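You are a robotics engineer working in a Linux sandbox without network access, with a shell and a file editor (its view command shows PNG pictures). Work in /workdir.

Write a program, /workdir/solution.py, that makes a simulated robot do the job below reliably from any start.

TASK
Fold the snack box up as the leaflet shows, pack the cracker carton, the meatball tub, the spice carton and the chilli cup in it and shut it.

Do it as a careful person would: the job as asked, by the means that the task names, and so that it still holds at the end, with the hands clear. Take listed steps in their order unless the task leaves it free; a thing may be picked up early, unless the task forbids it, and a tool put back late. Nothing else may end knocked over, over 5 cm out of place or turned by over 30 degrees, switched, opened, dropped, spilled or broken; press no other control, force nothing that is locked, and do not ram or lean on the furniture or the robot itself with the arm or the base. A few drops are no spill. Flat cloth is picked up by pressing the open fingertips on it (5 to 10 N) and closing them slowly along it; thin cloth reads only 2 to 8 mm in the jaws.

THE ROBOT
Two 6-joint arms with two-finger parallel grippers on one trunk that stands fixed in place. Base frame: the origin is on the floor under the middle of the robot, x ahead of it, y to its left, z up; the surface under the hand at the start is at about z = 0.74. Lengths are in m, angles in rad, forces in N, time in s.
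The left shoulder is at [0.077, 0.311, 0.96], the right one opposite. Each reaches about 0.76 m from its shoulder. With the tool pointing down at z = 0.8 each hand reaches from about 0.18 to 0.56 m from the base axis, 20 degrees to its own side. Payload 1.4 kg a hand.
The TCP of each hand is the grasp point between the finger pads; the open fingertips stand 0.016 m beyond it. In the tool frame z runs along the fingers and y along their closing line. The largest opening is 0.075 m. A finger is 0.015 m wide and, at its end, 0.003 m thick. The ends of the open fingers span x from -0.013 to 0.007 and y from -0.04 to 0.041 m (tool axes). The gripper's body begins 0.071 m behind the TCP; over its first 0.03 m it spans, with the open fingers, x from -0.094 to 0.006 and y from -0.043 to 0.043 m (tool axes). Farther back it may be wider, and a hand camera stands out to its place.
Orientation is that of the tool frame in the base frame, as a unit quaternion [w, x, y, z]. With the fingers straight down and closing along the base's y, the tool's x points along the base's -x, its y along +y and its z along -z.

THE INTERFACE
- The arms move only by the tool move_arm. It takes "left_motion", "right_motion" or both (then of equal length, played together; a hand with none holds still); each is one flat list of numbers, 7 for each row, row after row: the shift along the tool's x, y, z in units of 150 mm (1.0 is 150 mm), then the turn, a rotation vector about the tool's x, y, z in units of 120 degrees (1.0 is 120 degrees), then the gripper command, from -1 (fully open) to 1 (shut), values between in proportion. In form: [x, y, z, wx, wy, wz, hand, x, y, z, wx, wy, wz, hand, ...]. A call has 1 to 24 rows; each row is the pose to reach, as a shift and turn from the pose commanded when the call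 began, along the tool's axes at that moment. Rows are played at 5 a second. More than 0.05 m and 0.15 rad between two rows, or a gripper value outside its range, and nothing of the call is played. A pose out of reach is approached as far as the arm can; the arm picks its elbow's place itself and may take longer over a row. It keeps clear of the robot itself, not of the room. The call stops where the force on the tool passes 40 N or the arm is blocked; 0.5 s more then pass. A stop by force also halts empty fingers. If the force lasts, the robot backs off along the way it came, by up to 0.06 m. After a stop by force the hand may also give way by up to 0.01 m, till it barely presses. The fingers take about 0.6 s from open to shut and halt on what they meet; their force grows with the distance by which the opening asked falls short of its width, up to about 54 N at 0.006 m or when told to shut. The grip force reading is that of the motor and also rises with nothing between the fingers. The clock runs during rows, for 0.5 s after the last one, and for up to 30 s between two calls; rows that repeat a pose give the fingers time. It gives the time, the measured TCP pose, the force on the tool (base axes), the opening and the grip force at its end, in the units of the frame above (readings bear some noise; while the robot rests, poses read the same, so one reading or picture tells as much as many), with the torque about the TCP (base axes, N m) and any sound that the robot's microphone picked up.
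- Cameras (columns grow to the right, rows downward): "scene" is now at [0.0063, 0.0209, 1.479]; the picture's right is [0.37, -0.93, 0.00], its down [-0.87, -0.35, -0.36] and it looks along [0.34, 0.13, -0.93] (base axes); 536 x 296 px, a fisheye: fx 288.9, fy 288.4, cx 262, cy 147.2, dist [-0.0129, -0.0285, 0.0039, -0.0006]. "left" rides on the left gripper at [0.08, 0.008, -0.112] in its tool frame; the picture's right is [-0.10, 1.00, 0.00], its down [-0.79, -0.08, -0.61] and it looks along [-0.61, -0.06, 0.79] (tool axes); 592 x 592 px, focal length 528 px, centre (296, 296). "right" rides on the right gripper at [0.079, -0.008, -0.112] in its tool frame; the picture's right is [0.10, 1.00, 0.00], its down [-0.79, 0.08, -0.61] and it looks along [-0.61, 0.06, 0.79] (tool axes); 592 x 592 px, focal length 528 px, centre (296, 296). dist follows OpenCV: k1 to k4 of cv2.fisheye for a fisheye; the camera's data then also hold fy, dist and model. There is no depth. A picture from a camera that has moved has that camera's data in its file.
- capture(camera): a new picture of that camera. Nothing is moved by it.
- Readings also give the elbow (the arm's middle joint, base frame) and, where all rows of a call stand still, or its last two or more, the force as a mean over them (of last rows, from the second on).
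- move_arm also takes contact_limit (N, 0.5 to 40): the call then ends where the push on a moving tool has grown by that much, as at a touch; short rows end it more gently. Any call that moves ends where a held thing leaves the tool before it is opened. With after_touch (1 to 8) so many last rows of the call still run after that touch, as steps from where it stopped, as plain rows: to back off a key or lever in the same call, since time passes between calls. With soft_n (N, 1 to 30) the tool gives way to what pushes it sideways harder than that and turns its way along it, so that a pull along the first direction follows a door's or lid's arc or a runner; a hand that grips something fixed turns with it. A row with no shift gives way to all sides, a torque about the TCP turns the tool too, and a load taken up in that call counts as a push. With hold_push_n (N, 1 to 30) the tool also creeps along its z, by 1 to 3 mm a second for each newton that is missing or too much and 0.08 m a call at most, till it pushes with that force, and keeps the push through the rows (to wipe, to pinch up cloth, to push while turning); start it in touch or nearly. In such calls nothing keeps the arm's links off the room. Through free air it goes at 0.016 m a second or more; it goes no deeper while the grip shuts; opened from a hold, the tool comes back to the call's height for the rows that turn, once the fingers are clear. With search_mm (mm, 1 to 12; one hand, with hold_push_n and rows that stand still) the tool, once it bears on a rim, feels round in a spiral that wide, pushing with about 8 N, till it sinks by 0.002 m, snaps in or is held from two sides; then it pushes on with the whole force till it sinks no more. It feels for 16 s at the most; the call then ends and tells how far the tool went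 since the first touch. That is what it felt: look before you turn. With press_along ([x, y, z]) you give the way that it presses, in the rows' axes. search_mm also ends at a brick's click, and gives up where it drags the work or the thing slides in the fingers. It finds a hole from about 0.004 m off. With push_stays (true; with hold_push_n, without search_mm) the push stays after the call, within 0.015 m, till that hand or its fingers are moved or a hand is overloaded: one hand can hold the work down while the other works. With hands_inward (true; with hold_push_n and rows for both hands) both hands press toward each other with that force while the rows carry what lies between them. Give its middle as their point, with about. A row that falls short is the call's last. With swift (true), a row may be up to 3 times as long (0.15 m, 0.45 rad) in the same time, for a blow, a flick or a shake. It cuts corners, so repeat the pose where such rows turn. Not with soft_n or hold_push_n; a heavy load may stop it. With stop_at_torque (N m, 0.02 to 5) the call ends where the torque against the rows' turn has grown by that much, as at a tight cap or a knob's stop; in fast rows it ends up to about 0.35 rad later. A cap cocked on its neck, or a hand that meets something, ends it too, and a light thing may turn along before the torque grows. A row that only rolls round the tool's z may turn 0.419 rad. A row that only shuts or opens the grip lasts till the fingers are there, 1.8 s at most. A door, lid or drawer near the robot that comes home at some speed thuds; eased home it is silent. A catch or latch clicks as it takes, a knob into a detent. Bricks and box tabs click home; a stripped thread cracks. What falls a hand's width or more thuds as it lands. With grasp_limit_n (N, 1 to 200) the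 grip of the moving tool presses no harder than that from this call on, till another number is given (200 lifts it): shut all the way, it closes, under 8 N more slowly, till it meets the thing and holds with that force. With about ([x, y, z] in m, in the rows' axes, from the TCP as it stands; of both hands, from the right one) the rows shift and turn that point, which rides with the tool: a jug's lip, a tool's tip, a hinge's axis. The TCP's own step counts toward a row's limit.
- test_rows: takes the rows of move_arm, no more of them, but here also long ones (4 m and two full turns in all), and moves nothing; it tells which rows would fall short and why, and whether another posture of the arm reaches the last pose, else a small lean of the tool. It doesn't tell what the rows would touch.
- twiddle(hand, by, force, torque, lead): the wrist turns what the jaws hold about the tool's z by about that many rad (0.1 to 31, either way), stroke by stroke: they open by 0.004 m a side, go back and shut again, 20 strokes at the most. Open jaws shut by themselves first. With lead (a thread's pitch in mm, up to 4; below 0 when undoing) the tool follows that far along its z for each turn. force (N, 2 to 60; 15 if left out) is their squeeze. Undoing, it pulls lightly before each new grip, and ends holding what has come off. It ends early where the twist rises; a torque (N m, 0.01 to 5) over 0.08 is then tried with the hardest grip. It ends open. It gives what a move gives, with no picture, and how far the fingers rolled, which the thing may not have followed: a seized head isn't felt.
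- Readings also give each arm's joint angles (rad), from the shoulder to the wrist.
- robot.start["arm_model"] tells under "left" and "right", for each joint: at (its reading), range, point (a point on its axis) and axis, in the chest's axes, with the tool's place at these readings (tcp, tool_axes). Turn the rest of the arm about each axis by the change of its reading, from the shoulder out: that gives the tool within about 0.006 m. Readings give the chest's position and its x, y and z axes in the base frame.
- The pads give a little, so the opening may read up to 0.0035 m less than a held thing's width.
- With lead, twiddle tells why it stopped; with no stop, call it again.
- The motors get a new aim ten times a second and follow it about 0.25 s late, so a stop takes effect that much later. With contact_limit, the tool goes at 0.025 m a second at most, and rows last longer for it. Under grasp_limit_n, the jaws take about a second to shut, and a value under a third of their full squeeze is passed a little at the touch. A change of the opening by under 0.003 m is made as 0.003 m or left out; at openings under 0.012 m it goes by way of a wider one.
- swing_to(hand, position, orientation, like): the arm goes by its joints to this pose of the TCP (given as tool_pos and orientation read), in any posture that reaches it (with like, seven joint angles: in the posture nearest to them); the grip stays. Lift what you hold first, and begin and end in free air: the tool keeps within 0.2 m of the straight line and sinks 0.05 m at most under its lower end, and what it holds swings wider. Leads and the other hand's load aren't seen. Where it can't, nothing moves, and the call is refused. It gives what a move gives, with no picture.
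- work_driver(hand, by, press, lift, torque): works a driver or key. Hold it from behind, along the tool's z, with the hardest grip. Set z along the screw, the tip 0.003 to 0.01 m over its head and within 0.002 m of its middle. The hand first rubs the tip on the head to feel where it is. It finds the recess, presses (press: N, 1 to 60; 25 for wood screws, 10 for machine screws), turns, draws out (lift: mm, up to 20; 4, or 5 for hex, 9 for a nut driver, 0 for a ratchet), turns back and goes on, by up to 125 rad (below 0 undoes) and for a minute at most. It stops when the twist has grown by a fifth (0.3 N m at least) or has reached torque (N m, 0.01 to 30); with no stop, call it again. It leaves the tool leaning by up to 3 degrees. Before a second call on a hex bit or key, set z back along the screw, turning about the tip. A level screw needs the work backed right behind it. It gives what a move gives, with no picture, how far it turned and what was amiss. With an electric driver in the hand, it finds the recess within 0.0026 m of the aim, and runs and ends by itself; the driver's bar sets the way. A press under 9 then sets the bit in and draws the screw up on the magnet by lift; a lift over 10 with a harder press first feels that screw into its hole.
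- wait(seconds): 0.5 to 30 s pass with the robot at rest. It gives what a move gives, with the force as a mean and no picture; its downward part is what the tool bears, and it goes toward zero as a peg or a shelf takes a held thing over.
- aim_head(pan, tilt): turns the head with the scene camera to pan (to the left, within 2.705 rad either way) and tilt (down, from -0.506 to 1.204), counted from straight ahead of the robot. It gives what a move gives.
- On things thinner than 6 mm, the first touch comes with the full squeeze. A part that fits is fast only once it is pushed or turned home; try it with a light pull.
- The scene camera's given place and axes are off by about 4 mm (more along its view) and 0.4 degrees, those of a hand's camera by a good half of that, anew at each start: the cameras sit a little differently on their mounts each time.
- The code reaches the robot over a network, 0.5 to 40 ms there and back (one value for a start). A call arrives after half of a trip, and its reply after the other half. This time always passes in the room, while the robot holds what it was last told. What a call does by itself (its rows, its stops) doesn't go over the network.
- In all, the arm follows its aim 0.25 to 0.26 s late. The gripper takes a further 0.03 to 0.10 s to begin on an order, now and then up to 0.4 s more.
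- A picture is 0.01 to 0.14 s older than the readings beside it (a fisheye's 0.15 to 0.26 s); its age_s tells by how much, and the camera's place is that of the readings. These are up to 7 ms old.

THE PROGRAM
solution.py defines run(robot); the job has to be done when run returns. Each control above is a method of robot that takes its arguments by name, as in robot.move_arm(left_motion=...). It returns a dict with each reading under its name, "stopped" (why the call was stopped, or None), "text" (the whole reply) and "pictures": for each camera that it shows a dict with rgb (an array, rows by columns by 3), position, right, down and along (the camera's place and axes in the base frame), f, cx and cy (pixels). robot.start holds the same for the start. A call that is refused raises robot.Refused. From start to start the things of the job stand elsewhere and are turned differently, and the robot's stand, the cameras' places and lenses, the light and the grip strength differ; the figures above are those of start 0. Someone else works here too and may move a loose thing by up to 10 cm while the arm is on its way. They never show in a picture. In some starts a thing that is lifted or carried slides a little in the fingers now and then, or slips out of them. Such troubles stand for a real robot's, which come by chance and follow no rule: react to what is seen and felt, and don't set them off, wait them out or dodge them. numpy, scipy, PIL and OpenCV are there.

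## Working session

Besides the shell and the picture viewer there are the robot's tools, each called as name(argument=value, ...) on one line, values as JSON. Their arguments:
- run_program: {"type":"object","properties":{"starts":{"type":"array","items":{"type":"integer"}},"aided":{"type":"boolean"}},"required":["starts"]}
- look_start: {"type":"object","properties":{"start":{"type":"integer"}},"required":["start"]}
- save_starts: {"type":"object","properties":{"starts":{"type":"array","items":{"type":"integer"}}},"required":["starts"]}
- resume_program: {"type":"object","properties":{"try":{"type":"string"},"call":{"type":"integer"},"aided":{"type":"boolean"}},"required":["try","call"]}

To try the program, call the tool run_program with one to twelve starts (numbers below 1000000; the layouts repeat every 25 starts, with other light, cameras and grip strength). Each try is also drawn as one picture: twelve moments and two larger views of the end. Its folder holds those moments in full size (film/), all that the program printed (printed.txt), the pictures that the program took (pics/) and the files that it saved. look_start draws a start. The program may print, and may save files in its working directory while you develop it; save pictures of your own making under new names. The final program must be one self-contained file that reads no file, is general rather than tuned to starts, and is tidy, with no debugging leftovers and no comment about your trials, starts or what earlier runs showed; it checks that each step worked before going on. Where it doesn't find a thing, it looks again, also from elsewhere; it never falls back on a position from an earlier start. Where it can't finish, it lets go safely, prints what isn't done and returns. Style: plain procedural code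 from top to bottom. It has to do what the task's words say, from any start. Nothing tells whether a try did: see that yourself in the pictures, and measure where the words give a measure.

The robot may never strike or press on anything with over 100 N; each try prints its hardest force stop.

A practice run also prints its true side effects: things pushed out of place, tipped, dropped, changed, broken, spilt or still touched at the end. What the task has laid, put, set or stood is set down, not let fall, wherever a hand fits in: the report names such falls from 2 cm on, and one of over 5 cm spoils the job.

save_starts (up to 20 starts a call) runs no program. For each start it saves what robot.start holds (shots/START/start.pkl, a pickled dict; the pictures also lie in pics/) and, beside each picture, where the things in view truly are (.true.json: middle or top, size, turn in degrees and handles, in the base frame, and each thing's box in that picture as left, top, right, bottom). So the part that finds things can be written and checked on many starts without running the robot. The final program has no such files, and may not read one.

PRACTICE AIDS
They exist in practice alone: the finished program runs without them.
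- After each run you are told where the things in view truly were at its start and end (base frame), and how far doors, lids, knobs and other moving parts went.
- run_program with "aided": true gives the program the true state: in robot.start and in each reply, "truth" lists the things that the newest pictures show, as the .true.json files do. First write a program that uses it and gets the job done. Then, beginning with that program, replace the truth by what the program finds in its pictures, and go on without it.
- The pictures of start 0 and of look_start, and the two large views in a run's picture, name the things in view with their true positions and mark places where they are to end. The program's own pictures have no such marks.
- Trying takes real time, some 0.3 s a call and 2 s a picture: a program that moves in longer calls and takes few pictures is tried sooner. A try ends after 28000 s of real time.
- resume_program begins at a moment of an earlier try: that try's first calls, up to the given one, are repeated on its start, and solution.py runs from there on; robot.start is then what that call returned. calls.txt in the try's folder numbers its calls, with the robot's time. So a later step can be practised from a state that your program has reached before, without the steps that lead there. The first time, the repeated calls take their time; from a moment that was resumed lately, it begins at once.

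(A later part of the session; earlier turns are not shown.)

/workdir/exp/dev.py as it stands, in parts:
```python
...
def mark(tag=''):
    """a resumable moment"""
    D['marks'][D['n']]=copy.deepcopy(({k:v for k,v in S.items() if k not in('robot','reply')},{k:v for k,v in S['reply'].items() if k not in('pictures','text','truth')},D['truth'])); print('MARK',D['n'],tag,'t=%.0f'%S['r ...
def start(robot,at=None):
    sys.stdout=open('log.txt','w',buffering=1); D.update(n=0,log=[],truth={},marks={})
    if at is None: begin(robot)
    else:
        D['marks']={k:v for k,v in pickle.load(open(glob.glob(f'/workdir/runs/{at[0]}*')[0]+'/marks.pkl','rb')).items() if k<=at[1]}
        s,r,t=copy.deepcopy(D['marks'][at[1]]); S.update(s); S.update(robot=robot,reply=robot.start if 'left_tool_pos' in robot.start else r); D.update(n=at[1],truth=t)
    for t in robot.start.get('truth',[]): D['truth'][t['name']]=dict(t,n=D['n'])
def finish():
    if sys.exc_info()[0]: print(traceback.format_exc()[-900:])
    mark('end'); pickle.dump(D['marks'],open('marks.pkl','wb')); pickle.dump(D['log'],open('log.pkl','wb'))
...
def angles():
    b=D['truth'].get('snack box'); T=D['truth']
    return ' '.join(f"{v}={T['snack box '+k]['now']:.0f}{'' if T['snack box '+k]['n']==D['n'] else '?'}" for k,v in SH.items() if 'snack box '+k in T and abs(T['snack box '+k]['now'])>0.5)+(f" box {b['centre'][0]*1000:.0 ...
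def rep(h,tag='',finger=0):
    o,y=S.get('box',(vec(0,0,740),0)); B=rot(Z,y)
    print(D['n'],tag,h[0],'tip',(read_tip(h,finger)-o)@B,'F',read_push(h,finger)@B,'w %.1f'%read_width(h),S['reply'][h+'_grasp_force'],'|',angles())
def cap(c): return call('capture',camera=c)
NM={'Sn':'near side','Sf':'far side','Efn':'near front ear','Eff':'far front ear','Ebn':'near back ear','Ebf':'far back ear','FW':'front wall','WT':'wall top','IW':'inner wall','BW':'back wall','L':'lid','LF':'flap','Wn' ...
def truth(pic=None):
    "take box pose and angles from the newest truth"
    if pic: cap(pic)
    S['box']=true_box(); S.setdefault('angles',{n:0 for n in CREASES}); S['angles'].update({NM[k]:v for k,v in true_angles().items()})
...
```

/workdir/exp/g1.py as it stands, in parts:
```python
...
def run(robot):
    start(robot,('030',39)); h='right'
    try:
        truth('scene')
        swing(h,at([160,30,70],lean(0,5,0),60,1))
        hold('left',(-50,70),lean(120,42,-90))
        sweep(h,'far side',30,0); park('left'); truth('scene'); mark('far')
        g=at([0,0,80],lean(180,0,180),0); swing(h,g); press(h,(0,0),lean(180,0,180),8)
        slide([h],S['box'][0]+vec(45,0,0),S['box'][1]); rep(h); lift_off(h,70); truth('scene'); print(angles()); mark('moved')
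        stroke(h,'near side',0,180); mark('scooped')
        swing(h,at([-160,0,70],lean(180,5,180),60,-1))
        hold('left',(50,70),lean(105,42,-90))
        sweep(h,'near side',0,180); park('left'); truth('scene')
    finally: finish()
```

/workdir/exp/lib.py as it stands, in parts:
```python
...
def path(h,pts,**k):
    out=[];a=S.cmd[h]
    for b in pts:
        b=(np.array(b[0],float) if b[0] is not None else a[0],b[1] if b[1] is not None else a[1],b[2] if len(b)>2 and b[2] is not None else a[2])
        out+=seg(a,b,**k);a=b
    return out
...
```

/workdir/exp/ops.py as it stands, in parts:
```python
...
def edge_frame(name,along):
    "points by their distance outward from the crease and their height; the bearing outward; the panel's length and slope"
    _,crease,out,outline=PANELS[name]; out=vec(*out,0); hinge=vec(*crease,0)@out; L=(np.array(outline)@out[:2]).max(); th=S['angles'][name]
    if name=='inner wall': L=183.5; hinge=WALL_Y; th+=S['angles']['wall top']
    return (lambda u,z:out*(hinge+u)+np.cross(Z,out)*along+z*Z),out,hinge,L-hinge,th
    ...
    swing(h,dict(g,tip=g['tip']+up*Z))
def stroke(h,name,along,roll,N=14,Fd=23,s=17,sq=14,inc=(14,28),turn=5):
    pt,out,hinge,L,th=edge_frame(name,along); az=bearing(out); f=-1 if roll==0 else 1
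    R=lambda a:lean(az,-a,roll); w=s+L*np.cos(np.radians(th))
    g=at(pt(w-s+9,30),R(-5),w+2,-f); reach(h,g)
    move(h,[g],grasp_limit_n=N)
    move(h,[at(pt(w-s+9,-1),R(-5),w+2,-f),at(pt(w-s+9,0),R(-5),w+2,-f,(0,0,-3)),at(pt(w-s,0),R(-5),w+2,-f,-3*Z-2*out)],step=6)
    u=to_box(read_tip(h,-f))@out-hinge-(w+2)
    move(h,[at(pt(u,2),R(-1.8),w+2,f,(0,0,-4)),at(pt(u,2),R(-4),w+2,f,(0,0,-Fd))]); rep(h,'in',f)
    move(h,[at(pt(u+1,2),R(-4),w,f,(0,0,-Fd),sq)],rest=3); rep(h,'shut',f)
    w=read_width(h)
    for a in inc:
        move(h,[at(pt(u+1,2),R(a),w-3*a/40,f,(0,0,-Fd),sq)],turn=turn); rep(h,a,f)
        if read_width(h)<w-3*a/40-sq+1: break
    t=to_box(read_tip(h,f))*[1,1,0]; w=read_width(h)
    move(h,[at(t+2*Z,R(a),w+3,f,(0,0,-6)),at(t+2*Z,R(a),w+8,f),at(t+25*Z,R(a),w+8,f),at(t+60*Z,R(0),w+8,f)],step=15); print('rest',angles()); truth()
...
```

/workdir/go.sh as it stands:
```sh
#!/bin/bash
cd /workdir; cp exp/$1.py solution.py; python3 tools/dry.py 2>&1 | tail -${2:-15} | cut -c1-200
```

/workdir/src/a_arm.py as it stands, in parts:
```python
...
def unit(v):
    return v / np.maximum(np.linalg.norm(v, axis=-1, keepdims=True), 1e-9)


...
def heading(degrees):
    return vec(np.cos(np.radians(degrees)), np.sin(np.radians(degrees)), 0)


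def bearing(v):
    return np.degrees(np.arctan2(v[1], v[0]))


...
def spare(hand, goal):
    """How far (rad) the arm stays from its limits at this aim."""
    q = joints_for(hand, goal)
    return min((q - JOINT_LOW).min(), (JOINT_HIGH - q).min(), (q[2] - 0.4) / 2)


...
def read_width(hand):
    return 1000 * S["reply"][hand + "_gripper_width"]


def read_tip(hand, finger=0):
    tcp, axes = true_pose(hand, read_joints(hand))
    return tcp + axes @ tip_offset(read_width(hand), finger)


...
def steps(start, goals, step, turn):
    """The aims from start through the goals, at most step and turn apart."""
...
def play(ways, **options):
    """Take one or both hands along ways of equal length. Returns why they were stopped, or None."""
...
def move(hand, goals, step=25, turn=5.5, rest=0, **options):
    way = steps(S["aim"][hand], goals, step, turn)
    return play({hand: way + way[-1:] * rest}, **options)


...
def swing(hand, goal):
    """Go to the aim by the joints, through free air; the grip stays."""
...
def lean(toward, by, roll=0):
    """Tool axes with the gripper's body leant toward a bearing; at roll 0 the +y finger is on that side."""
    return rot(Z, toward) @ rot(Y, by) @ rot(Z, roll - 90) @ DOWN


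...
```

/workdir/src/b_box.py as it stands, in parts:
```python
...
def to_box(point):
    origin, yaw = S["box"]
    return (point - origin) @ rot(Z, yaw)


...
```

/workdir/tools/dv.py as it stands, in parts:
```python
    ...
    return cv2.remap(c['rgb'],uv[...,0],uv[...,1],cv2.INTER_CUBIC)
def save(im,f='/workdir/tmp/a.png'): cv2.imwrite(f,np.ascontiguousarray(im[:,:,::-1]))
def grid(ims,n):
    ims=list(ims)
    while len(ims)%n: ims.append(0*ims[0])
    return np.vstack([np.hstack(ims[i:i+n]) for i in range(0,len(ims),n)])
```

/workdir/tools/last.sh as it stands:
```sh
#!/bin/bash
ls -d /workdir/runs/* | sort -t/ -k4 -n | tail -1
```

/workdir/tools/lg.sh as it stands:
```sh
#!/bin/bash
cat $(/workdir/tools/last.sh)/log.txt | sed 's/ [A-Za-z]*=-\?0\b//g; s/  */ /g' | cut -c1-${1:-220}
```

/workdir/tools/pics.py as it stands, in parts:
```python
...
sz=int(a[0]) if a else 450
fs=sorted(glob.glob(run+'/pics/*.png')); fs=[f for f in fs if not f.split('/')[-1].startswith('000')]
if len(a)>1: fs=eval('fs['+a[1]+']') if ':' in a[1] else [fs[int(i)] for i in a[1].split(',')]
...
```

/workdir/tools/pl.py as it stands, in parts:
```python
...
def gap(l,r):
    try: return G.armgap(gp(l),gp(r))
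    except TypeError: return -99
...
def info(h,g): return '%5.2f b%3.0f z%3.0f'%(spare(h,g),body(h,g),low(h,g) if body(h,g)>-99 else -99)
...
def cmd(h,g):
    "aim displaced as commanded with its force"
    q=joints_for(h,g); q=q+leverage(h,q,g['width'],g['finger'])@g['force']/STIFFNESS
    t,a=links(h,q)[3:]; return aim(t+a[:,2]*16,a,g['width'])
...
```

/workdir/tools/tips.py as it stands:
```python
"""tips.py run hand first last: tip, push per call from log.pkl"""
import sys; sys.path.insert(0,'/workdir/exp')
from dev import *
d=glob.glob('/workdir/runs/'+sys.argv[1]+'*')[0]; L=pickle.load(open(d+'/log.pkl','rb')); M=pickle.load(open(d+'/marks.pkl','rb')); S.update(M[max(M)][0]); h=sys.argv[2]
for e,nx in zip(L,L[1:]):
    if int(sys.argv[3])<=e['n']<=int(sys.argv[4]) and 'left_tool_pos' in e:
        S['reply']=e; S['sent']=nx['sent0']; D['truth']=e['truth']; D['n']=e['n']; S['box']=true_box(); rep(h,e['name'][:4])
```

```bash
cd /workdir; python3 tools/tips.py 031 right 68 87 | sed 's/  */ /g; s/ move r tip//; s/w 0.0.*Sf=..//'; echo;  python3 tools/tips.py 027 right 6 16 | sed 's/  */ /g; s/ move r tip//'; grep -n "pressed" -B3 -A3 exp/*.py | cut -c1-220 | head
```

```text
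68 [-1.2 -1. 15.4] F [ 0.5 0.8 -5.1] w 44.9 0.1 | Sf=71 box 382 -237 1 y-2 t0
69 [-1.4 -1.1 1.8] F [-0.1 0.5 -8.4] w 21.3 1.6 | Sf=71 box 381 -237 0 y-2 t0
70 [ 1.7 -1.6 1.5] F [ 0.7 1.3 -12.3] w 8.5 0.0 | Sf=71 box 381 -237 0 y-2 t0
71 [ 7.4 -0.9 1.4] F [ 1.9 1.1 -12.4]  box 380 -237 0 y-2 t0
72 [ 7.6 -0.4 1.4] F [ 2.8 0.9 -12.7]  box 380 -237 0 y-2 t0
73 [ 8. -1.6 2.3] F [ 3.2 0.8 -11.6]  box 380 -237 0 y-2 t0
74 [ 7.5 -0.2 1.4] F [ 3.9 1.2 -12.9]  box 380 -237 0 y-2 t0
75 [ 9.5 -1.7 1.5] F [ 4.7 1.1 -13.2]  box 385 -237 0 y-2 t0
76 [34.7 -2.5 2.6] F [ 1.9 0.8 -6.3]  box 391 -237 0 y-2 t0
77 [31.1 -2.2 2.3] F [-1.1 1. -6.9]  box 387 -236 0 y-2 t0
78 [29.6 -2.3 1.8] F [-2. 1.1 -8.7]  box 380 -236 0 y-1 t0
79 [29.4 -3.1 0.8] F [ -1.9 1.3 -10.4]  box 378 -236 0 y-1 t0
80 [29.6 -2.1 1. ] F [ -1.1 1.7 -11.8]  box 378 -236 0 y-1 t0
81 [31. -2.2 1. ] F [ 0.4 2. -12.7]  box 378 -236 0 y-1 t0
82 [31.8 -2.4 1.7] F [ 1.1 1.5 -12.2]  box 378 -236 0 y-1 t0
83 [32.1 -2.4 1.2] F [ 2. 1.9 -12.9]  box 378 -236 0 y-1 t0
84 [32.6 -1.8 1.3] F [ 3.3 2.6 -13.4]  box 378 -236 0 y-1 t0
85 [46. -1.8 2.7] F [ 2. 1.1 -7.1]  box 389 -234 1 y-2 t0
86 [48.2 -1.2 1.8] F [-0.1 0.8 -7.9]  box 389 -234 0 y-2 t0
87 [46.5 -1.6 1.6] F [-1.6 0.6 -7.5]  box 385 -234 0 y-2 t0

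6 [ -0.7 -19.6 2.4] F [ 0.1 -0.5 -9.3] w 75.0 0.0 | box 392 -187 0 y0 t0
7 [ 0.2 -23.9 3.8] F [ 0.5 -2. -11.1] w 74.5 0.0 | box 391 -197 0 y0 t0
8 [ -0.7 -21.9 30.4] F [ 0.4 0.1 -1.4] w 75.0 0.0 | box 391 -197 1 y0 t0
9 [ -0.4 -19.8 2.5] F [-0. -0.4 -8.9] w 74.8 0.1 | box 391 -197 0 y0 t0
10 [ 7.6 -28.2 4.1] F [ -0.4 -1.1 -11. ] w 74.8 0.0 | box 390 -199 0 y0 t0
11 [ 6.6 -26.8 30.8] F [ 0.4 0.1 -1.4] w 75.0 0.0 | box 390 -199 1 y0 t0
12 [ 0.5 -19.1 3.4] F [ 0.1 0.1 -6.3] w 75.0 0.0 | box 389 -199 0 y0 t0
13 [ 1.1 -23. 3.7] F [ 0.6 -0.8 -7.9] w 74.8 0.0 | box 389 -205 0 y0 t0
14 [ -0. -22.2 29.5] F [ 0.1 -0.3 0.2] w 75.0 0.1 | box 389 -205 1 y0 t0
15 [ -0.1 -20.2 2.9] F [ 0. -0.4 -6.3] w 74.8 0.1 | box 389 -205 0 y0 t0
16 [ -0.1 -26.9 4.1] F [ 0.5 -1.8 -8.6] w 74.8 0.0 | box 390 -222 0 y0 t0
exp/e10.py-18-                return (e(a)+[3,0,-d] if a<90 else e(a,35)+[3,0,0]),R(5),g,0,f
exp/e10.py-19-            L=[pt(a) for a in np.arange(a0,amax+1,10)]+[pt(amax)]
exp/e10.py-20-            tp(h,L,step=0.012); rep(h,amax)
exp/e10.py:21:            if amax>170: cap('scene'); tg(h,e(178,35),R(5),g,F=(0,0,-12)); rep(h,'pressed')
exp/e10.py-22-            tp(h,[pt(a)[:3] for a in np.arange(amax,50,-15)]+[(e(50)+[14,0,10],R(5),g)],step=0.02); tg(h,[140,-10,80],R(5),g); rep(h,'rest')
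exp/e10.py-23-        for a in (60,40,20,0):
exp/e10.py-24-            tg(h,[60,-10,80],R(5),g);tg(h,[60,-10,35],R(5),g)
```

```bash
cd /workdir; cat >> exp/ops.py <<'E'
def ratchet(h,name,along,roll,N=6,Fd=16,amax=45):
    pt,out,hinge,L,th=edge_frame(name,along); az=bearing(out); f=-1 if roll==0 else 1
    R=lambda a:lean(az,-a,roll); reach_=L*np.cos(np.radians(th)); s=min(20,66-reach_); w=min(74,s+reach_+8)
    swing(h,at(pt(-s,70),R(0),w,f)); move(h,[at(pt(-s,60),R(0),w,f)],rest=2,grasp_limit_n=N)
    move(h,[at(pt(-s,12),R(0),w,f)]); move(h,[at(pt(-s,2),R(0),w,f,(0,0,-4)),at(pt(-s,2),R(-2),w,f,(0,0,-Fd))],step=5); rep(h,'in',f)
    move(h,[at(pt(-s,2),R(-2),s+reach_,f,(0,0,-Fd),8)],rest=3); rep(h,'shut',f)
    for a in list(np.linspace(0,amax,4)[1:])+[amax]*4:
        w=read_width(h); u=to_box(read_tip(h,f))@out-hinge
        move(h,[at(pt(u,2),R(a),max(w-5,2),f,(0,0,-Fd),10)],rest=1); rep(h,a,f)
        if a==amax and read_width(h)>w-2: break
    t=to_box(read_tip(h,f))*[1,1,0]; w=read_width(h)
    move(h,[at(t+2*Z,R(a),w+3,f,(0,0,-6)),at(t+2*Z,R(a/2),min(w+20,74),f,(0,0,-4)),at(t+2*Z,R(0),min(w+40,74),f),at(t+60*Z,R(0),min(w+40,74),f)],step=15); print('rest',angles()); truth()
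E
cat > exp/g2.py <<'E'
import sys; sys.path.insert(0,'/workdir/exp')
from ops import *
def run(robot):
    start(robot,('030',39)); h='right'
    try:
        truth('scene')
        for k in range(3): ratchet(h,'far side',0,0); mark()
    finally: finish()
E
./go.sh g2
```

```text
call 48 ['run:7'] row 2 right unreachable [ 0.2 -0.3  0.7] q=[ 0.2  0.6  3.1 -0.9  1.7  1.6] .. row 4 right unreachable [ 0.2 -0.3  0.7] q=[ 0.2  0.9  3.2 -1.4  1.8  1.7]
call 49 ['run:7'] row 0 right unreachable [ 0.2 -0.3  0.7] q=[ 0.3  1.3  3.3 -1.9  1.8  1.7] .. row 4 right unreachable [ 0.2 -0.3  0.7] q=[ 0.7 -3.5  3.2  3.   2.   2. ]
call 50 ['run:7'] row 0 right unreachable [ 0.2 -0.3  0.7] q=[ 1.1 -3.3  3.3  2.9  2.1  2.5] .. row 5 right unreachable [ 0.1 -0.2  0.7] q=[ 2.5  0.7  3.1 -0.2  1.9 -2.1]
call 51 ['run:7'] row 0 right body -53 .. row 17 right unreachable [ 0.1 -0.2  0.8] q=[ 0.5 -0.8  2.9  0.9  1.6  2.1]
call 59 ['run:7'] row 2 right unreachable [ 0.2 -0.3  0.7] q=[ 0.2  0.6  3.1 -0.9  1.7  1.6] .. row 4 right unreachable [ 0.2 -0.3  0.7] q=[ 0.2  0.9  3.2 -1.4  1.8  1.7]
call 60 ['run:7'] row 0 right unreachable [ 0.2 -0.3  0.7] q=[ 0.3  1.3  3.3 -1.9  1.8  1.7] .. row 4 right unreachable [ 0.2 -0.3  0.7] q=[ 0.7 -3.5  3.2  3.   2.   2. ]
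call 61 ['run:7'] row 0 right unreachable [ 0.2 -0.3  0.7] q=[ 1.1 -3.3  3.3  2.9  2.1  2.5] .. row 5 right unreachable [ 0.1 -0.2  0.7] q=[ 2.5  0.7  3.1 -0.2  1.9 -2.1]
call 62 ['run:7'] row 0 right body -53 .. row 17 right unreachable [ 0.1 -0.2  0.8] q=[ 0.5 -0.8  2.9  0.9  1.6  2.1]
call 70 ['run:7'] row 2 right unreachable [ 0.2 -0.3  0.7] q=[ 0.2  0.6  3.1 -0.9  1.7  1.6] .. row 4 right unreachable [ 0.2 -0.3  0.7] q=[ 0.2  0.9  3.2 -1.4  1.8  1.7]
call 71 ['run:7'] row 0 right unreachable [ 0.2 -0.3  0.7] q=[ 0.3  1.3  3.3 -1.9  1.8  1.7] .. row 4 right unreachable [ 0.2 -0.3  0.7] q=[ 0.7 -3.5  3.2  3.   2.   2. ]
call 72 ['run:7'] row 0 right unreachable [ 0.2 -0.3  0.7] q=[ 1.1 -3.3  3.3  2.9  2.1  2.5] .. row 5 right unreachable [ 0.1 -0.2  0.7] q=[ 2.5  0.7  3.1 -0.2  1.9 -2.1]
call 73 ['run:7'] row 0 right body -53 .. row 17 right unreachable [ 0.1 -0.2  0.8] q=[ 0.5 -0.8  2.9  0.9  1.6  2.1]
```

resume_program(try="runs/030_start4", call=39, aided=true)

```text
start 4: the program ran to its end; ended at 116 s after 38 calls; force stops 0; side effects: none; picture: runs/032_start4/film.png
truly, at the start (base frame, m): snack box middle [0.392, -0.187, 0.741], turned -180.0 degrees; cracker carton middle [0.344, 0.103, 0.761], turned 144.0 degrees; snack box inside top [0.392, -0.189, 0.743], turned -180.0 degrees; meatball tub middle [0.513, 0.233, 0.762], turned 144.0 degrees; spice carton middle [0.437, 0.128, 0.76], turned 144.0 degrees; chilli cup middle [0.414, 0.225, 0.761], turned 144.0 degrees; snack box right front ear middle [0.275, -0.08, 0.741], turned to -0.0 degrees (shut 90.0, open 0.0); snack box right side middle [0.275, -0.187, 0.741], turned to 0.0 degrees (shut 90.0, open 0.0); goods board middle [0.426, 0.173, 0.746], turned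 144.0 degrees; snack box front wall middle [0.391, -0.081, 0.741], turned to -0.0 degrees (shut 90.0, open 0.0); snack box wall top middle [0.391, -0.053, 0.741], turned to -0.0 degrees (shut 90.0, open 0.0); snack box inner wall middle [0.391, -0.025, 0.741], turned to -0.0 degrees (shut 90.0, open 0.0); snack box right back ear middle [0.276, -0.293, 0.741], turned to 0.0 degrees (shut 90.0, open 0.0); snack box back wall middle [0.392, -0.293, 0.741], turned to -0.0 degrees (shut 90.0, open 0.0); snack box left front ear middle [0.507, -0.079, 0.741], turned to -0.0 degrees (shut 90.0, open 0.0); snack box left side middle [0.508, -0.186, 0.741], turned to 0.0 degrees (shut 90.0, open 0.0)
truly, at the end (base frame, m): snack box middle [0.361, -0.239, 0.742], turned -180.0 degrees; cracker carton middle [0.344, 0.103, 0.761], turned 144.0 degrees; snack box inside top [0.361, -0.241, 0.743], turned -180.0 degrees; meatball tub middle [0.513, 0.233, 0.762], turned 144.0 degrees; spice carton middle [0.437, 0.128, 0.76], turned 144.0 degrees; chilli cup middle [0.414, 0.225, 0.761], turned 144.0 degrees; snack box left side middle [0.476, -0.239, 0.748], turned to 15.7 degrees (shut 90.0, open 0.0); snack box left back ear middle [0.476, -0.345, 0.748], turned to 0.0 degrees (shut 90.0, open 0.0); snack box left front ear middle [0.475, -0.132, 0.748], turned to 0.0 degrees (shut 90.0, open 0.0); snack box front wall middle [0.36, -0.133, 0.742], turned to 0.1 degrees (shut 90.0, open 0.0); snack box back wall middle [0.361, -0.346, 0.741], turned to -0.0 degrees (shut 90.0, open 0.0); snack box wall top middle [0.36, -0.105, 0.742], turned to 0.1 degrees (shut 90.0, open 0.0); snack box inner wall middle [0.36, -0.078, 0.742], turned to -0.0 degrees (shut 90.0, open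 0.0); snack box leaflet middle [0.692, -0.283, 0.873], turned -102.0 degrees; snack box left lid wing middle [0.467, -0.45, 0.742], turned to 0.7 degrees (shut 90.0, open 0.0); snack box right side middle [0.245, -0.24, 0.742], turned to 0.1 degrees (shut 90.0, open 0.0)
truly, parts that move: snack box right front ear turns from 90 (shut) to 0 (open) degrees: -0 at the start, -0 to 0.1 on the way, 0.1 at the end; snack box right side turns from 90 (shut) to 0 (open) degrees: 0 at the start, 0 to 0.1 on the way, 0.1 at the end; snack box front wall turns from 90 (shut) to 0 (open) degrees: -0 at the start, -0 to 0.1 on the way, 0.1 at the end; snack box wall top turns from 90 (shut) to 0 (open) degrees: -0 at the start, -0 to 0.1 on the way, 0.1 at the end; snack box inner wall turns from 90 (shut) to 0 (open) degrees: -0 at the start, -0 to -0 on the way, -0 at the end; snack box right back ear turns from 90 (shut) to 0 (open) degrees: 0 at the start, 0 to 0.1 on the way, 0.1 at the end; snack box back wall turns from 90 (shut) to 0 (open) degrees: -0 at the start, -0 to 0.1 on the way, -0 at the end; snack box left front ear turns from 90 (shut) to 0 (open) degrees: -0 at the start, -0 to -0 on the way, 0 at the end
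```

```bash
cd /workdir; tools/lg.sh
```

```text
44 in r tip [71.9 -3.2 -0.7] F [ 0.1 0.4 -15.8] w 73.5 0.1 | Sf=8 box 384 -235 1 y0 t0
45 shut r tip [74.3 -1.2 -0.4] F [ -0.2 -0. -14.5] w 65.7 4.5 | Sf=8 box 384 -235 0 y0 t0
46 15.0 r tip [73.4 -1.8 -0.1] F [ -0.6 -0.1 -14.5] w 58.8 7.1 | Sf=25 box 381 -236 0 y0 t0
47 30.0 r tip [73.4 -1.5 -0.1] F [ -1.4 -0.1 -13.2] w 45.3 0.1 | Sf=13 box 379 -236 0 y0 t0
 >> 48 stopped in row 4 (right hand): the arm was blocked (hand on something outside); the commanded pose is now the measured one
48 45.0 r tip [80.6 -0.2 8.4] F [0. 0. 0.] w 30.7 0.1 | Sf=13 box 379 -236 1 y0 t0
49 45 r tip [72.9 -0.3 -3.6] F [ 1.2 0.4 -15.6] w 14.7 0.1 | Sf=13 box 380 -236 0 y0 t0
 >> 50 stopped in row 2 (right hand): the arm was blocked; the commanded pose is now the measured one
50 45 r tip [78.5 -0.2 4.9] F [0. 0. 0.] w 0.0 31.0 | Sf=13 box 379 -237 0 y0 t0
51 45 r tip [71.8 0.2 -3.9] F [ -0.4 -0.2 -14.1] w 0.0 30.8 | Sf=13 box 379 -237 0 y0 t0
rest Sf=10 box 374 -237 1 y0 t0
MARK 52 t=76
56 in r tip [72.1 -1.8 -0.9] F [ -0.1 -0.1 -14.6] w 73.5 0.0 | Sf=10 box 374 -237 1 y0 t0
57 shut r tip [73.7 0.1 -0.4] F [ -0.4 -0.4 -13.6] w 66.3 7.8 | Sf=10 box 375 -237 0 y0 t0
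58 15.0 r tip [71.9 0.1 0.1] F [ -0.1 -0.1 -15.5] w 61.9 5.3 | Sf=33 box 374 -237 0 y0 t0
59 30.0 r tip [71.6 -1.8 -0.2] F [ -1.2 -0.2 -13.5] w 45.7 0.0 | Sf=16 box 369 -238 0 y0 t0
 >> 60 stopped in row 4 (right hand): the arm was blocked (hand on something outside); the commanded pose is now the measured one
60 45.0 r tip [80.2 1.3 9.4] F [0. 0. 0.] w 31.0 0.2 | Sf=16 box 370 -238 1 y0 t0
61 45 r tip [72.1 -0.8 -3.4] F [ 1.4 0.4 -15.6] w 15.1 0.0 | Sf=16 box 370 -239 0 y0 t0
 >> 62 stopped in row 2 (right hand): the arm was blocked (hand on something outside); the commanded pose is now the measured one
62 45 r tip [78.1 1.4 5.8] F [0. 0. 0.] w 0.0 8.9 | Sf=16 box 370 -239 1 y0 t0
 >> 63 stopped in row 5 (right hand): the arm was blocked (hand on something outside); the commanded pose is now the measured one
63 45 r tip [83.2 3. 10.6] F [0. 0. 0.] w 0.0 8.9 | Sf=16 box 370 -239 1 y0 t0
rest Sf=11 box 373 -239 1 y0 t0
MARK 64 t=95
68 in r tip [72.4 -3.6 -0.7] F [ -0.1 0.4 -15.2] w 74.2 0.1 | Sf=11 box 373 -239 0 y0 t0
69 shut r tip [73.5 -1.5 -0.2] F [ -0.1 0.2 -15.1] w 66.3 3.5 | Sf=11 box 374 -239 0 y0 t0
70 15.0 r tip [76.9 -3.7 -0.1] F [ -0.8 0.2 -13.5] w 51.4 0.8 | Sf=26 box 366 -240 0 y0 t0
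71 30.0 r tip [75.5 -3.7 0.1] F [ -0.4 0.4 -15.3] w 43.0 10.0 | Sf=35 box 360 -240 0 y0 t0
 >> 72 stopped in row 4 (right hand): the arm was blocked (hand on something outside); the commanded pose is now the measured one
72 45.0 r tip [84.5 -2.5 10.1] F [0. 0. 0.] w 38.4 0.1 | Sf=21 box 361 -239 1 y0 t0
73 45 r tip [76.4 -1.8 -2.7] F [ 2.6 0.3 -16.6] w 22.8 0.0 | Sf=21 box 361 -239 1 y0 t0
 >> 74 stopped in row 2 (right hand): the arm was blocked (hand on something outside); the commanded pose is now the measured one
74 45 r tip [84.6 -1.1 7.9] F [0. 0. 0.] w 8.7 0.0 | Sf=21 box 361 -239 1 y0 t0
75 45 r tip [75.9 -1.2 -4.1] F [ 1.2 0.3 -15. ] w 0.0 0.0 | Sf=16 box 361 -240 1 y0 t0
 >> 76 stopped in row 2 (right hand): the arm was blocked (hand on something outside); the commanded pose is now the measured one
76 45 r tip [81.3 -0.5 5.5] F [0. 0. 0.] w 0.0 39.9 | Sf=16 box 358 -240 0 y0 t0
rest Sf=16 Wf=1 box 361 -239 1 y0 t0
MARK 77 t=116
MARK 77 end t=116
```

```bash
cd /workdir; cat >> exp/ops.py <<'E'
CAM={'left':(vec(80,8,-112),unit(vec(-0.61,-0.06,0.79)),unit(vec(-0.10,1,0))),'right':(vec(79,-8,-112),unit(vec(-0.61,0.06,0.79)),unit(vec(0.10,1,0)))}
def view(h,target,toward,elev,dist,flip=False):
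    "aim that has the camera look at the target (box frame) from a bearing and elevation"
    d=-(heading(toward)*np.cos(np.radians(elev))+Z*np.sin(np.radians(elev))); r=unit(np.cross(d,Z))*(-1 if flip else 1)
    p,a,rt=CAM[h]; rt=unit(rt-a*(rt@a)); R=np.c_[r,np.cross(d,r),d]@np.c_[rt,np.cross(a,rt),a].T
    return at(vec(*target)-d*dist-R@p+R[:,2]*16,R,75)
E
cat > tmp/p2.py <<'E'
import sys; sys.path.insert(0,'/workdir/tools')
from pl import *
from ops import view
S['box']=(vec(384,-235,740),0)
r=[at([72,0,2],lean(0,-a,0),66,-1,(0,0,-15)) for a in(0,30)]
for el in(10,20,30):
  for fl in(False,True):
    for d in (220,260):
      g=view('left',(110,0,20),90,el,d,fl); print(el,fl,d,to_box(g['tip']),info('left',g),[round(gap(g,cmd('right',x))) for x in r])
E
python3 tmp/p2.py
```

```text
10 False 220 [110.1  65.9  46.8] -0.44 b-99 z-99 [-99, -99]
10 False 260 [110.1 105.3  53.7] -0.38 b-99 z-99 [-99, -99]
10 True 220 [109.9  71.1  17.4] -0.08 b-99 z-99 [-99, -99]
10 True 260 [109.9 110.5  24.3]  0.19 b265 z 47 [0, 64]
20 False 220 [110.1  60.3  57.8] -0.59 b-99 z-99 [-99, -99]
20 False 260 [110.1  97.9  71.5] -0.54 b252 z-112 [10, 72]
20 True 220 [109.9  70.5  29.8] -0.08 b-99 z-99 [-99, -99]
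20 True 260 [109.9 108.1  43.4] -0.08 b-99 z-99 [-99, -99]
30 False 220 [110.1  52.8  67.7] -0.80 b236 z-71 [9, 39]
30 False 260 [110.1  87.4  87.7] -0.77 b230 z-52 [8, 72]
30 True 220 [109.9  67.7  41.9] -0.08 b-99 z-99 [-99, -99]
30 True 260 [109.9 102.4  61.9] -0.08 b-99 z-99 [-99, -99]
```

```bash
cd /workdir; cat > exp/g2.py <<'E'
import sys; sys.path.insert(0,'/workdir/exp')
from ops import *
def run(robot):
    start(robot,('030',39)); h='right'
    try:
        truth('scene')
        pt,out,hinge,L,th=edge_frame('far side',0); f=-1; Fd=12
        R=lambda a:lean(0,-a,0); s=18; w=74; reach_=48.5
        swing(h,at(pt(-s,70),R(0),w,f)); move(h,[at(pt(-s,60),R(0),w,f)],rest=2,grasp_limit_n=6)
        g=view('left',(110,0,25),90,12,290,True); swing('left',dict(g,tip=g['tip']+70*Z)); move('left',[g])
        move(h,[at(pt(-s,12),R(0),w,f)]); move(h,[at(pt(-s,2),R(0),w,f,(0,0,-4)),at(pt(-s,2),R(-2),w,f,(0,0,-Fd))],step=5); rep(h,'in',f); cap('left')
        move(h,[at(pt(-s,2),R(-2),s+reach_,f,(0,0,-Fd),8)],rest=3); rep(h,'shut',f); cap('left')
        for a in (8,15,22,29,36,42):
            w=read_width(h); u=to_box(read_tip(h,f))@out-hinge
            move(h,[at(pt(u,2),R(a),max(w-2,2),f,(0,0,-Fd),10)]); rep(h,a,f); cap('left')
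    finally: finish()
E
./go.sh g2 3
```

```text
call 44 ['run:10'] row 0 arms -0
call 58 ['run:15'] row 0 right unreachable [ 0.2 -0.2  0.7] q=[ 0.2  0.2  3.1 -0.5  1.7  1.7] .. row 2 right unreachable [ 0.2 -0.2  0.7] q=[ 0.2  0.6  3.3 -1.1  1.8  1.7]
call 60 ['run:15'] row 0 right unreachable [ 0.2 -0.2  0.7] q=[ 0.3  1.7  3.4 -2.3  1.8  1.8] .. row 2 right unreachable [ 0.2 -0.3  0.7] q=[ 0.8 -3.3  3.3  2.7  2.   2.2]
```

resume_program(try="runs/030_start4", call=39, aided=true)

```text
start 4: the program ran to its end; ended at 73 s after 22 calls; force stops 0; side effects: snack box is still touched; picture: runs/033_start4/film.png
truly, at the start (base frame, m): snack box middle [0.392, -0.187, 0.741], turned -180.0 degrees; cracker carton middle [0.344, 0.103, 0.761], turned 144.0 degrees; snack box inside top [0.392, -0.189, 0.743], turned -180.0 degrees; meatball tub middle [0.513, 0.233, 0.762], turned 144.0 degrees; spice carton middle [0.437, 0.128, 0.76], turned 144.0 degrees; chilli cup middle [0.414, 0.225, 0.761], turned 144.0 degrees; snack box right front ear middle [0.275, -0.08, 0.741], turned to -0.0 degrees (shut 90.0, open 0.0); snack box right side middle [0.275, -0.187, 0.741], turned to 0.0 degrees (shut 90.0, open 0.0); goods board middle [0.426, 0.173, 0.746], turned 144.0 degrees; snack box front wall middle [0.391, -0.081, 0.741], turned to -0.0 degrees (shut 90.0, open 0.0); snack box wall top middle [0.391, -0.053, 0.741], turned to -0.0 degrees (shut 90.0, open 0.0); snack box inner wall middle [0.391, -0.025, 0.741], turned to -0.0 degrees (shut 90.0, open 0.0); snack box right back ear middle [0.276, -0.293, 0.741], turned to 0.0 degrees (shut 90.0, open 0.0); snack box back wall middle [0.392, -0.293, 0.741], turned to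 -0.0 degrees (shut 90.0, open 0.0); snack box left front ear middle [0.507, -0.079, 0.741], turned to -0.0 degrees (shut 90.0, open 0.0); snack box left side middle [0.508, -0.186, 0.741], turned to 0.0 degrees (shut 90.0, open 0.0)
truly, at the end (base frame, m): snack box middle [0.38, -0.236, 0.741], turned 180.0 degrees; cracker carton middle [0.344, 0.103, 0.761], turned 144.0 degrees; snack box inside top [0.38, -0.238, 0.743], turned 180.0 degrees; spice carton middle [0.437, 0.128, 0.76], turned 144.0 degrees; snack box left side middle [0.496, -0.237, 0.745], turned to 9.0 degrees (shut 90.0, open 0.0); snack box left front ear middle [0.497, -0.129, 0.745], turned to 0.0 degrees (shut 90.0, open 0.0); snack box left back ear middle [0.495, -0.343, 0.745], turned to 0.0 degrees (shut 90.0, open 0.0); snack box inner wall middle [0.381, -0.074, 0.742], turned to -0.0 degrees (shut 90.0, open 0.0); snack box wall top middle [0.381, -0.102, 0.742], turned to 0.1 degrees (shut 90.0, open 0.0); snack box front wall middle [0.381, -0.13, 0.742], turned to 0.1 degrees (shut 90.0, open 0.0); snack box back wall middle [0.379, -0.342, 0.741], turned to 0.0 degrees (shut 90.0, open 0.0); snack box right side middle [0.264, -0.235, 0.742], turned to 0.0 degrees (shut 90.0, open 0.0); snack box left lid wing middle [0.485, -0.447, 0.742], turned to 0.0 degrees (shut 90.0, open 0.0); snack box lid middle [0.379, -0.443, 0.742], turned to -0.0 degrees (shut 90.0, open 0.0); snack box right back ear middle [0.263, -0.341, 0.742], turned to 0.0 degrees (shut 90.0, open 0.0); snack box right front ear middle [0.265, -0.128, 0.742], turned to 0.0 degrees (shut 90.0, open 0.0)
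truly, parts that move: snack box right front ear turns from 90 (shut) to 0 (open) degrees: -0 at the start, -0 to -0 on the way, 0 at the end; snack box right side turns from 90 (shut) to 0 (open) degrees: 0 at the start, 0 to 0 on the way, 0 at the end; snack box front wall turns from 90 (shut) to 0 (open) degrees: -0 at the start, -0 to 0.1 on the way, 0.1 at the end; snack box wall top turns from 90 (shut) to 0 (open) degrees: -0 at the start, -0 to 0.1 on the way, 0.1 at the end; snack box inner wall turns from 90 (shut) to 0 (open) degrees: -0 at the start, -0 to -0 on the way, -0 at the end; snack box right back ear turns from 90 (shut) to 0 (open) degrees: 0 at the start, 0 to 0 on the way, 0 at the end; snack box back wall turns from 90 (shut) to 0 (open) degrees: -0 at the start, -0 to -0 on the way, 0 at the end; snack box left front ear turns from 90 (shut) to 0 (open) degrees: -0 at the start, -0 to -0 on the way, 0 at the end
```

```bash
cd /workdir; tools/lg.sh; cat > tools/crop.py <<'E'
"""crop.py x0 y0 x1 y1 scale cols [slice] [cam]: crops of the last run's pictures -> tmp/a.png"""
import sys,glob,cv2,numpy as np,subprocess
from dv import grid
a=sys.argv[1:]; run=subprocess.check_output('/workdir/tools/last.sh').decode().strip()
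fs=[f for f in sorted(glob.glob(run+'/pics/*.png')) if not f.split('/')[-1].startswith('000') and (a[7] in f.split('/')[-1] if len(a)>7 else 'scene' not in f)]
if len(a)>6: fs=eval('fs['+a[6]+']')
x0,y0,x1,y1=map(int,a[:4]); ims=[]
for f in fs:
    im=cv2.imread(f)
    if 'scene' not in f: im=im[::-1,::-1]
    im=cv2.resize(im[y0:y1,x0:x1],None,fx=float(a[4]),fy=float(a[4]),interpolation=cv2.INTER_CUBIC); im=(255*(im/255.)**0.7).astype(np.uint8)
    cv2.putText(im,f.split('/')[-1][:-4],(3,14),0,0.5,(0,255,255),1); ims.append(im)
cv2.imwrite('/workdir/tmp/a.png',grid(ims,int(a[5])))
E
cd tools; python3 crop.py 196 226 396 366 2 4
```

```text
46 in r tip [70.7 -3.2 -0.2] F [ -0. 0.3 -10.4] w 73.6 0.1 | Sf=8 box 384 -235 1 y0 t0
48 shut r tip [73.8 -1.8 0.3] F [ -0.3 0.1 -10.5] w 66.5 7.2 | Sf=9 box 385 -235 0 y0 t0
50 8 r tip [74.5 -2.2 0.8] F [ -0.2 0.2 -11.2] w 62.7 5.9 | Sf=20 box 384 -235 0 y0 t0
52 15 r tip [74.6 -2.4 1. ] F [ -0.2 0.4 -11.3] w 59.1 4.7 | Sf=24 box 381 -236 0 y0 t0
54 22 r tip [75.5 -3.2 0.7] F [ -0.4 0.3 -10.6] w 47.3 0.0 | Sf=9 box 379 -236 0 y0 t0
56 29 r tip [76.5 -3.1 0.8] F [ -0.4 0.3 -10.7] w 36.4 0.0 | Sf=9 box 380 -236 0 y0 t0
58 36 r tip [76.7 -2.6 0.1] F [-1.3 -0.1 -9.3] w 25.5 0.0 | Sf=9 box 380 -236 0 y0 t0
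60 42 r tip [75.3 -2.7 -0.8] F [ -0.6 0.3 -10.8] w 13.0 0.0 | Sf=9 box 380 -236 0 y0 t0
MARK 61 end t=73
```

View /workdir/tmp/a.png

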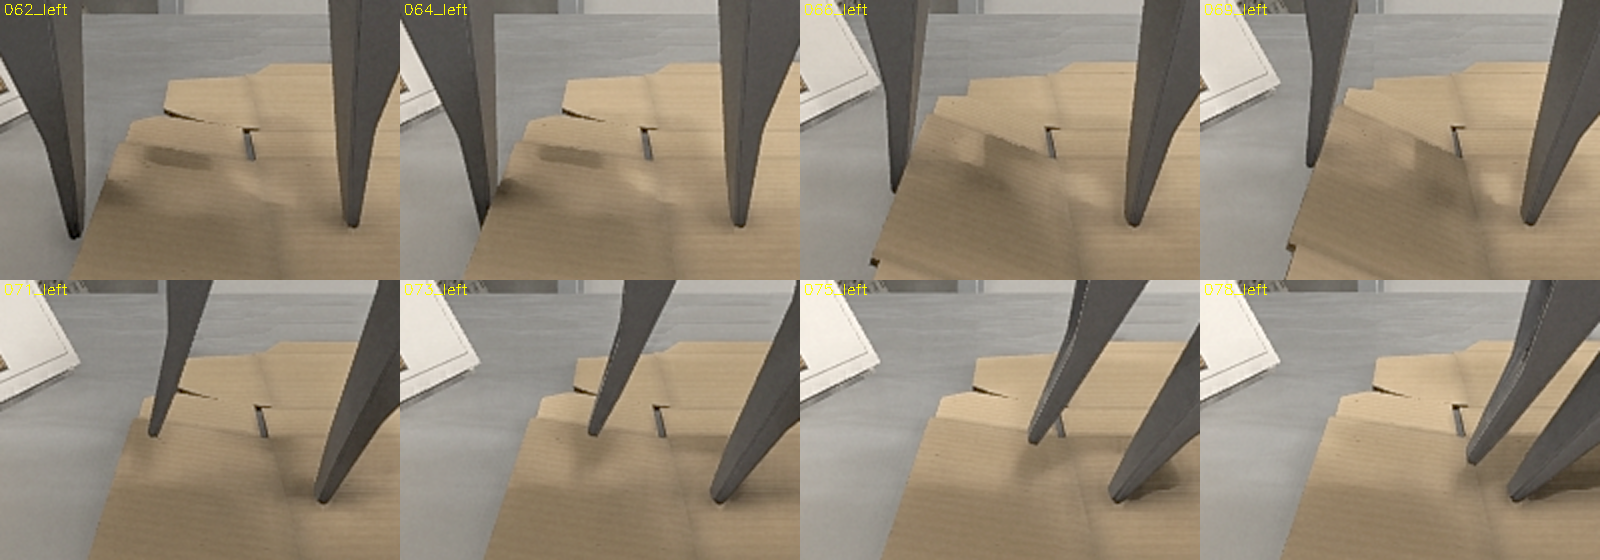

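```bash
cd /workdir; python3 - <<'E'
s=open('exp/ops.py').read()
i=s.index('def stroke'); j=s.index('OTHER=')
s=s[:i]+'''def stroke(h,name,along,roll,N=14,Fd=14,s=19,sq=16,amax=24,turn=7,wait=1):
    pt,out,hinge,L,th=edge_frame(name,along); az=bearing(out); f=-1 if roll==0 else 1
    R=lambda a:lean(az,-a,roll); e=L*np.cos(np.radians(th)); w=s+e
    g=at(pt(e+8,25),R(-5),w+2,-f); swing(h,dict(g,tip=g['tip']+50*Z))
    move(h,[g],rest=2,grasp_limit_n=N)
    move(h,[at(pt(e+8,-1),R(-5),w+2,-f),at(pt(e+8,0),R(-5),w+2,-f,(0,0,-3)),at(pt(e,0),R(-5),w+2,-f,-3*Z-2*out)],step=6)
    u=to_box(read_tip(h,-f))@out-hinge-(w+2)
    move(h,[at(pt(u,2),R(-2.5),w+2,f,(0,0,-4)),at(pt(u,2),R(-4),w+2,f,(0,0,-Fd))]); rep(h,'in',f)
    g=[at(pt(u+1,2),R(-4),w,f,(0,0,-Fd),sq)]; way=steps(S['aim'][h],g*(1+wait)+[at(pt(u+1,2),R(amax),w-2,f,(0,0,-Fd),sq)],25,turn)
    play({h:way}); rep(h,'up',f)
    t=to_box(read_tip(h,f))*[1,1,0]; w=read_width(h); a=amax
    move(h,[at(t+2*Z,R(a),w+3,f,(0,0,-6)),at(t+2*Z,R(a),w+8,f),at(t+25*Z,R(a),w+8,f),at(t+60*Z,R(0),w+8,f)],step=15); print('rest',angles()); truth()
'''+s[j:]
open('exp/ops.py','w').write(s)
E
cat > exp/g3.py <<'E'
import sys; sys.path.insert(0,'/workdir/exp')
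from ops import *
def run(robot):
    start(robot,('028',30)); h='right'
    try:
        truth('scene')
        for name,along,roll,k in(('far side',0,0,dict(wait=2)),('inner wall',0,0,dict(wait=1)),('flap',0,0,dict(wait=1,N=20)),('far wing',-220,0,dict(wait=2,Fd=10)),('near side',0,180,dict(wait=2,Fd=12)),('near wing',220,180,dict(wait=2,Fd=12))):
            pt,out,*_=edge_frame(name,along)
            roll=max((0,180),key=lambda r:min(spare(h,at(pt(-17,2),lean(bearing(out),-a,r),64,-1 if r==0 else 1)) for a in(0,25)))
            print(name,roll,k); stroke(h,name,along,roll,**k)
    finally: finish()
E
./go.sh g3 5
```

```text
(no output)
```

resume_program(try="runs/028_start4", call=30, aided=true)

```text
start 4: the program ran to its end; ended at 107 s after 37 calls; force stops 0; side effects: none; picture: runs/034_start4/film.png
truly, at the start (base frame, m): snack box middle [0.392, -0.187, 0.741], turned -180.0 degrees; cracker carton middle [0.344, 0.103, 0.761], turned 144.0 degrees; snack box inside top [0.392, -0.189, 0.743], turned -180.0 degrees; meatball tub middle [0.513, 0.233, 0.762], turned 144.0 degrees; spice carton middle [0.437, 0.128, 0.76], turned 144.0 degrees; chilli cup middle [0.414, 0.225, 0.761], turned 144.0 degrees; snack box right front ear middle [0.275, -0.08, 0.741], turned to -0.0 degrees (shut 90.0, open 0.0); snack box right side middle [0.275, -0.187, 0.741], turned to 0.0 degrees (shut 90.0, open 0.0); goods board middle [0.426, 0.173, 0.746], turned 144.0 degrees; snack box front wall middle [0.391, -0.081, 0.741], turned to -0.0 degrees (shut 90.0, open 0.0); snack box wall top middle [0.391, -0.053, 0.741], turned to -0.0 degrees (shut 90.0, open 0.0); snack box inner wall middle [0.391, -0.025, 0.741], turned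 to -0.0 degrees (shut 90.0, open 0.0); snack box right back ear middle [0.276, -0.293, 0.741], turned to 0.0 degrees (shut 90.0, open 0.0); snack box back wall middle [0.392, -0.293, 0.741], turned to -0.0 degrees (shut 90.0, open 0.0); snack box left front ear middle [0.507, -0.079, 0.741], turned to -0.0 degrees (shut 90.0, open 0.0); snack box left side middle [0.508, -0.186, 0.741], turned to 0.0 degrees (shut 90.0, open 0.0)
truly, at the end (base frame, m): snack box middle [0.382, -0.236, 0.742], turned -180.0 degrees; cracker carton middle [0.344, 0.103, 0.761], turned 144.0 degrees; snack box inside top [0.382, -0.238, 0.743], turned -180.0 degrees; meatball tub middle [0.513, 0.233, 0.762], turned 144.0 degrees; spice carton middle [0.437, 0.128, 0.76], turned 144.0 degrees; chilli cup middle [0.414, 0.225, 0.761], turned 144.0 degrees; snack box right lid wing middle [0.277, -0.447, 0.742], turned to 1.8 degrees (shut 90.0, open 0.0); snack box lid middle [0.382, -0.444, 0.741], turned to 0.0 degrees (shut 90.0, open 0.0); snack box right back ear middle [0.266, -0.342, 0.742], turned to 0.0 degrees (shut 90.0, open 0.0); snack box lid flap middle [0.383, -0.54, 0.742], turned to 0.0 degrees (shut 90.0, open 0.0); snack box back wall middle [0.382, -0.343, 0.742], turned to -0.0 degrees (shut 90.0, open 0.0); snack box left lid wing middle [0.488, -0.447, 0.742], turned to 0.0 degrees (shut 90.0, open 0.0); snack box right side middle [0.266, -0.236, 0.742], turned to 0.0 degrees (shut 90.0, open 0.0); snack box left back ear middle [0.498, -0.342, 0.742], turned to 0.0 degrees (shut 90.0, open 0.0); snack box left side middle [0.499, -0.236, 0.742], turned to 0.2 degrees (shut 90.0, open 0.0); snack box right front ear middle [0.266, -0.129, 0.742], turned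 to 0.0 degrees (shut 90.0, open 0.0)
truly, parts that move: snack box right front ear turns from 90 (shut) to 0 (open) degrees: -0 at the start, -0 to -0 on the way, 0 at the end; snack box right side turns from 90 (shut) to 0 (open) degrees: 0 at the start, 0 to 0 on the way, 0 at the end; snack box front wall turns from 90 (shut) to 0 (open) degrees: -0 at the start, -0 to -0 on the way, 0 at the end; snack box wall top turns from 90 (shut) to 0 (open) degrees: -0 at the start, -0 to 0.2 on the way, 0.2 at the end; snack box inner wall turns from 90 (shut) to 0 (open) degrees: -0 at the start, -0.1 to -0 on the way, -0.1 at the end; snack box right back ear turns from 90 (shut) to 0 (open) degrees: 0 at the start, 0 to 0 on the way, 0 at the end; snack box back wall turns from 90 (shut) to 0 (open) degrees: -0 at the start, -0.1 to -0 on the way, -0 at the end; snack box left front ear turns from 90 (shut) to 0 (open) degrees: -0 at the start, -0 to -0 on the way, 0 at the end
```

```bash
cd /workdir; tools/lg.sh
```

```text
far side 180 {'wait': 2}
35 in r tip [76. 0.7 0.1] F [ -0.3 0.1 -12.7] w 69.8 0.0 | box 386 -235 1 y0 t0
36 up r tip [81.8 3.2 0.8] F [ -1.9 -0.2 -10.1] w 50.5 0.0 | box 387 -235 0 y0 t0
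rest box 385 -235 1 y0 t0
inner wall 0 {'wait': 1}
41 in r tip [ -1.1 107.9 1.4] F [ 0.4 -0.4 -13.5] w 73.8 0.0 | box 386 -239 1 y0 t0
42 up r tip [ 0.3 115.7 1.6] F [ -0.5 -0.3 -11. ] w 54.4 0.0 | box 386 -241 1 y0 t0
rest box 386 -240 1 y0 t0
flap 180 {'wait': 1, 'N': 20}
47 in r tip [ -1.7 -266.7 -0.4] F [ 0.3 0.7 -12.8] w 62.8 0.1 | box 386 -240 1 y0 t0
48 up r tip [ -0.1 -273.1 1.1] F [ -0.3 1. -11.1] w 42.0 0.0 | box 386 -237 1 y0 t0
rest box 386 -237 1 y0 t0
far wing 0 {'wait': 2, 'Fd': 10}
53 in r tip [ 70. -219.2 0.4] F [-0.6 -0.3 -8. ] w 61.9 0.0 | box 386 -237 1 y0 t0
54 up r tip [ 77.6 -221.9 1.8] F [-1.5 0.2 -7.2] w 42.8 0.1 | box 385 -237 1 y0 t0
rest box 385 -237 1 y0 t0
near side 0 {'wait': 2, 'Fd': 12}
59 in r tip [-81.9 1.9 2.6] F [ 2.2 -1.2 -16.1] w 69.3 0.1 | box 385 -237 1 y0 t0
60 up r tip [-88.4 -0.5 2.2] F [ 0. 0.4 -8.9] w 50.5 0.0 | box 383 -236 0 y0 t0
rest box 382 -236 1 y0 t0
near wing 180 {'wait': 2, 'Fd': 12}
65 in r tip [ -68.1 -223.8 2.7] F [ 0.5 0.6 -12.2] w 61.9 0.2 | box 382 -236 1 y0 t0
66 up r tip [ -77.7 -221.7 1.4] F [-0. 0. -9.7] w 43.0 0.1 | Wn=2 box 383 -236 1 y0 t0
rest Wn=2 box 382 -236 1 y0 t0
MARK 67 end t=107
```

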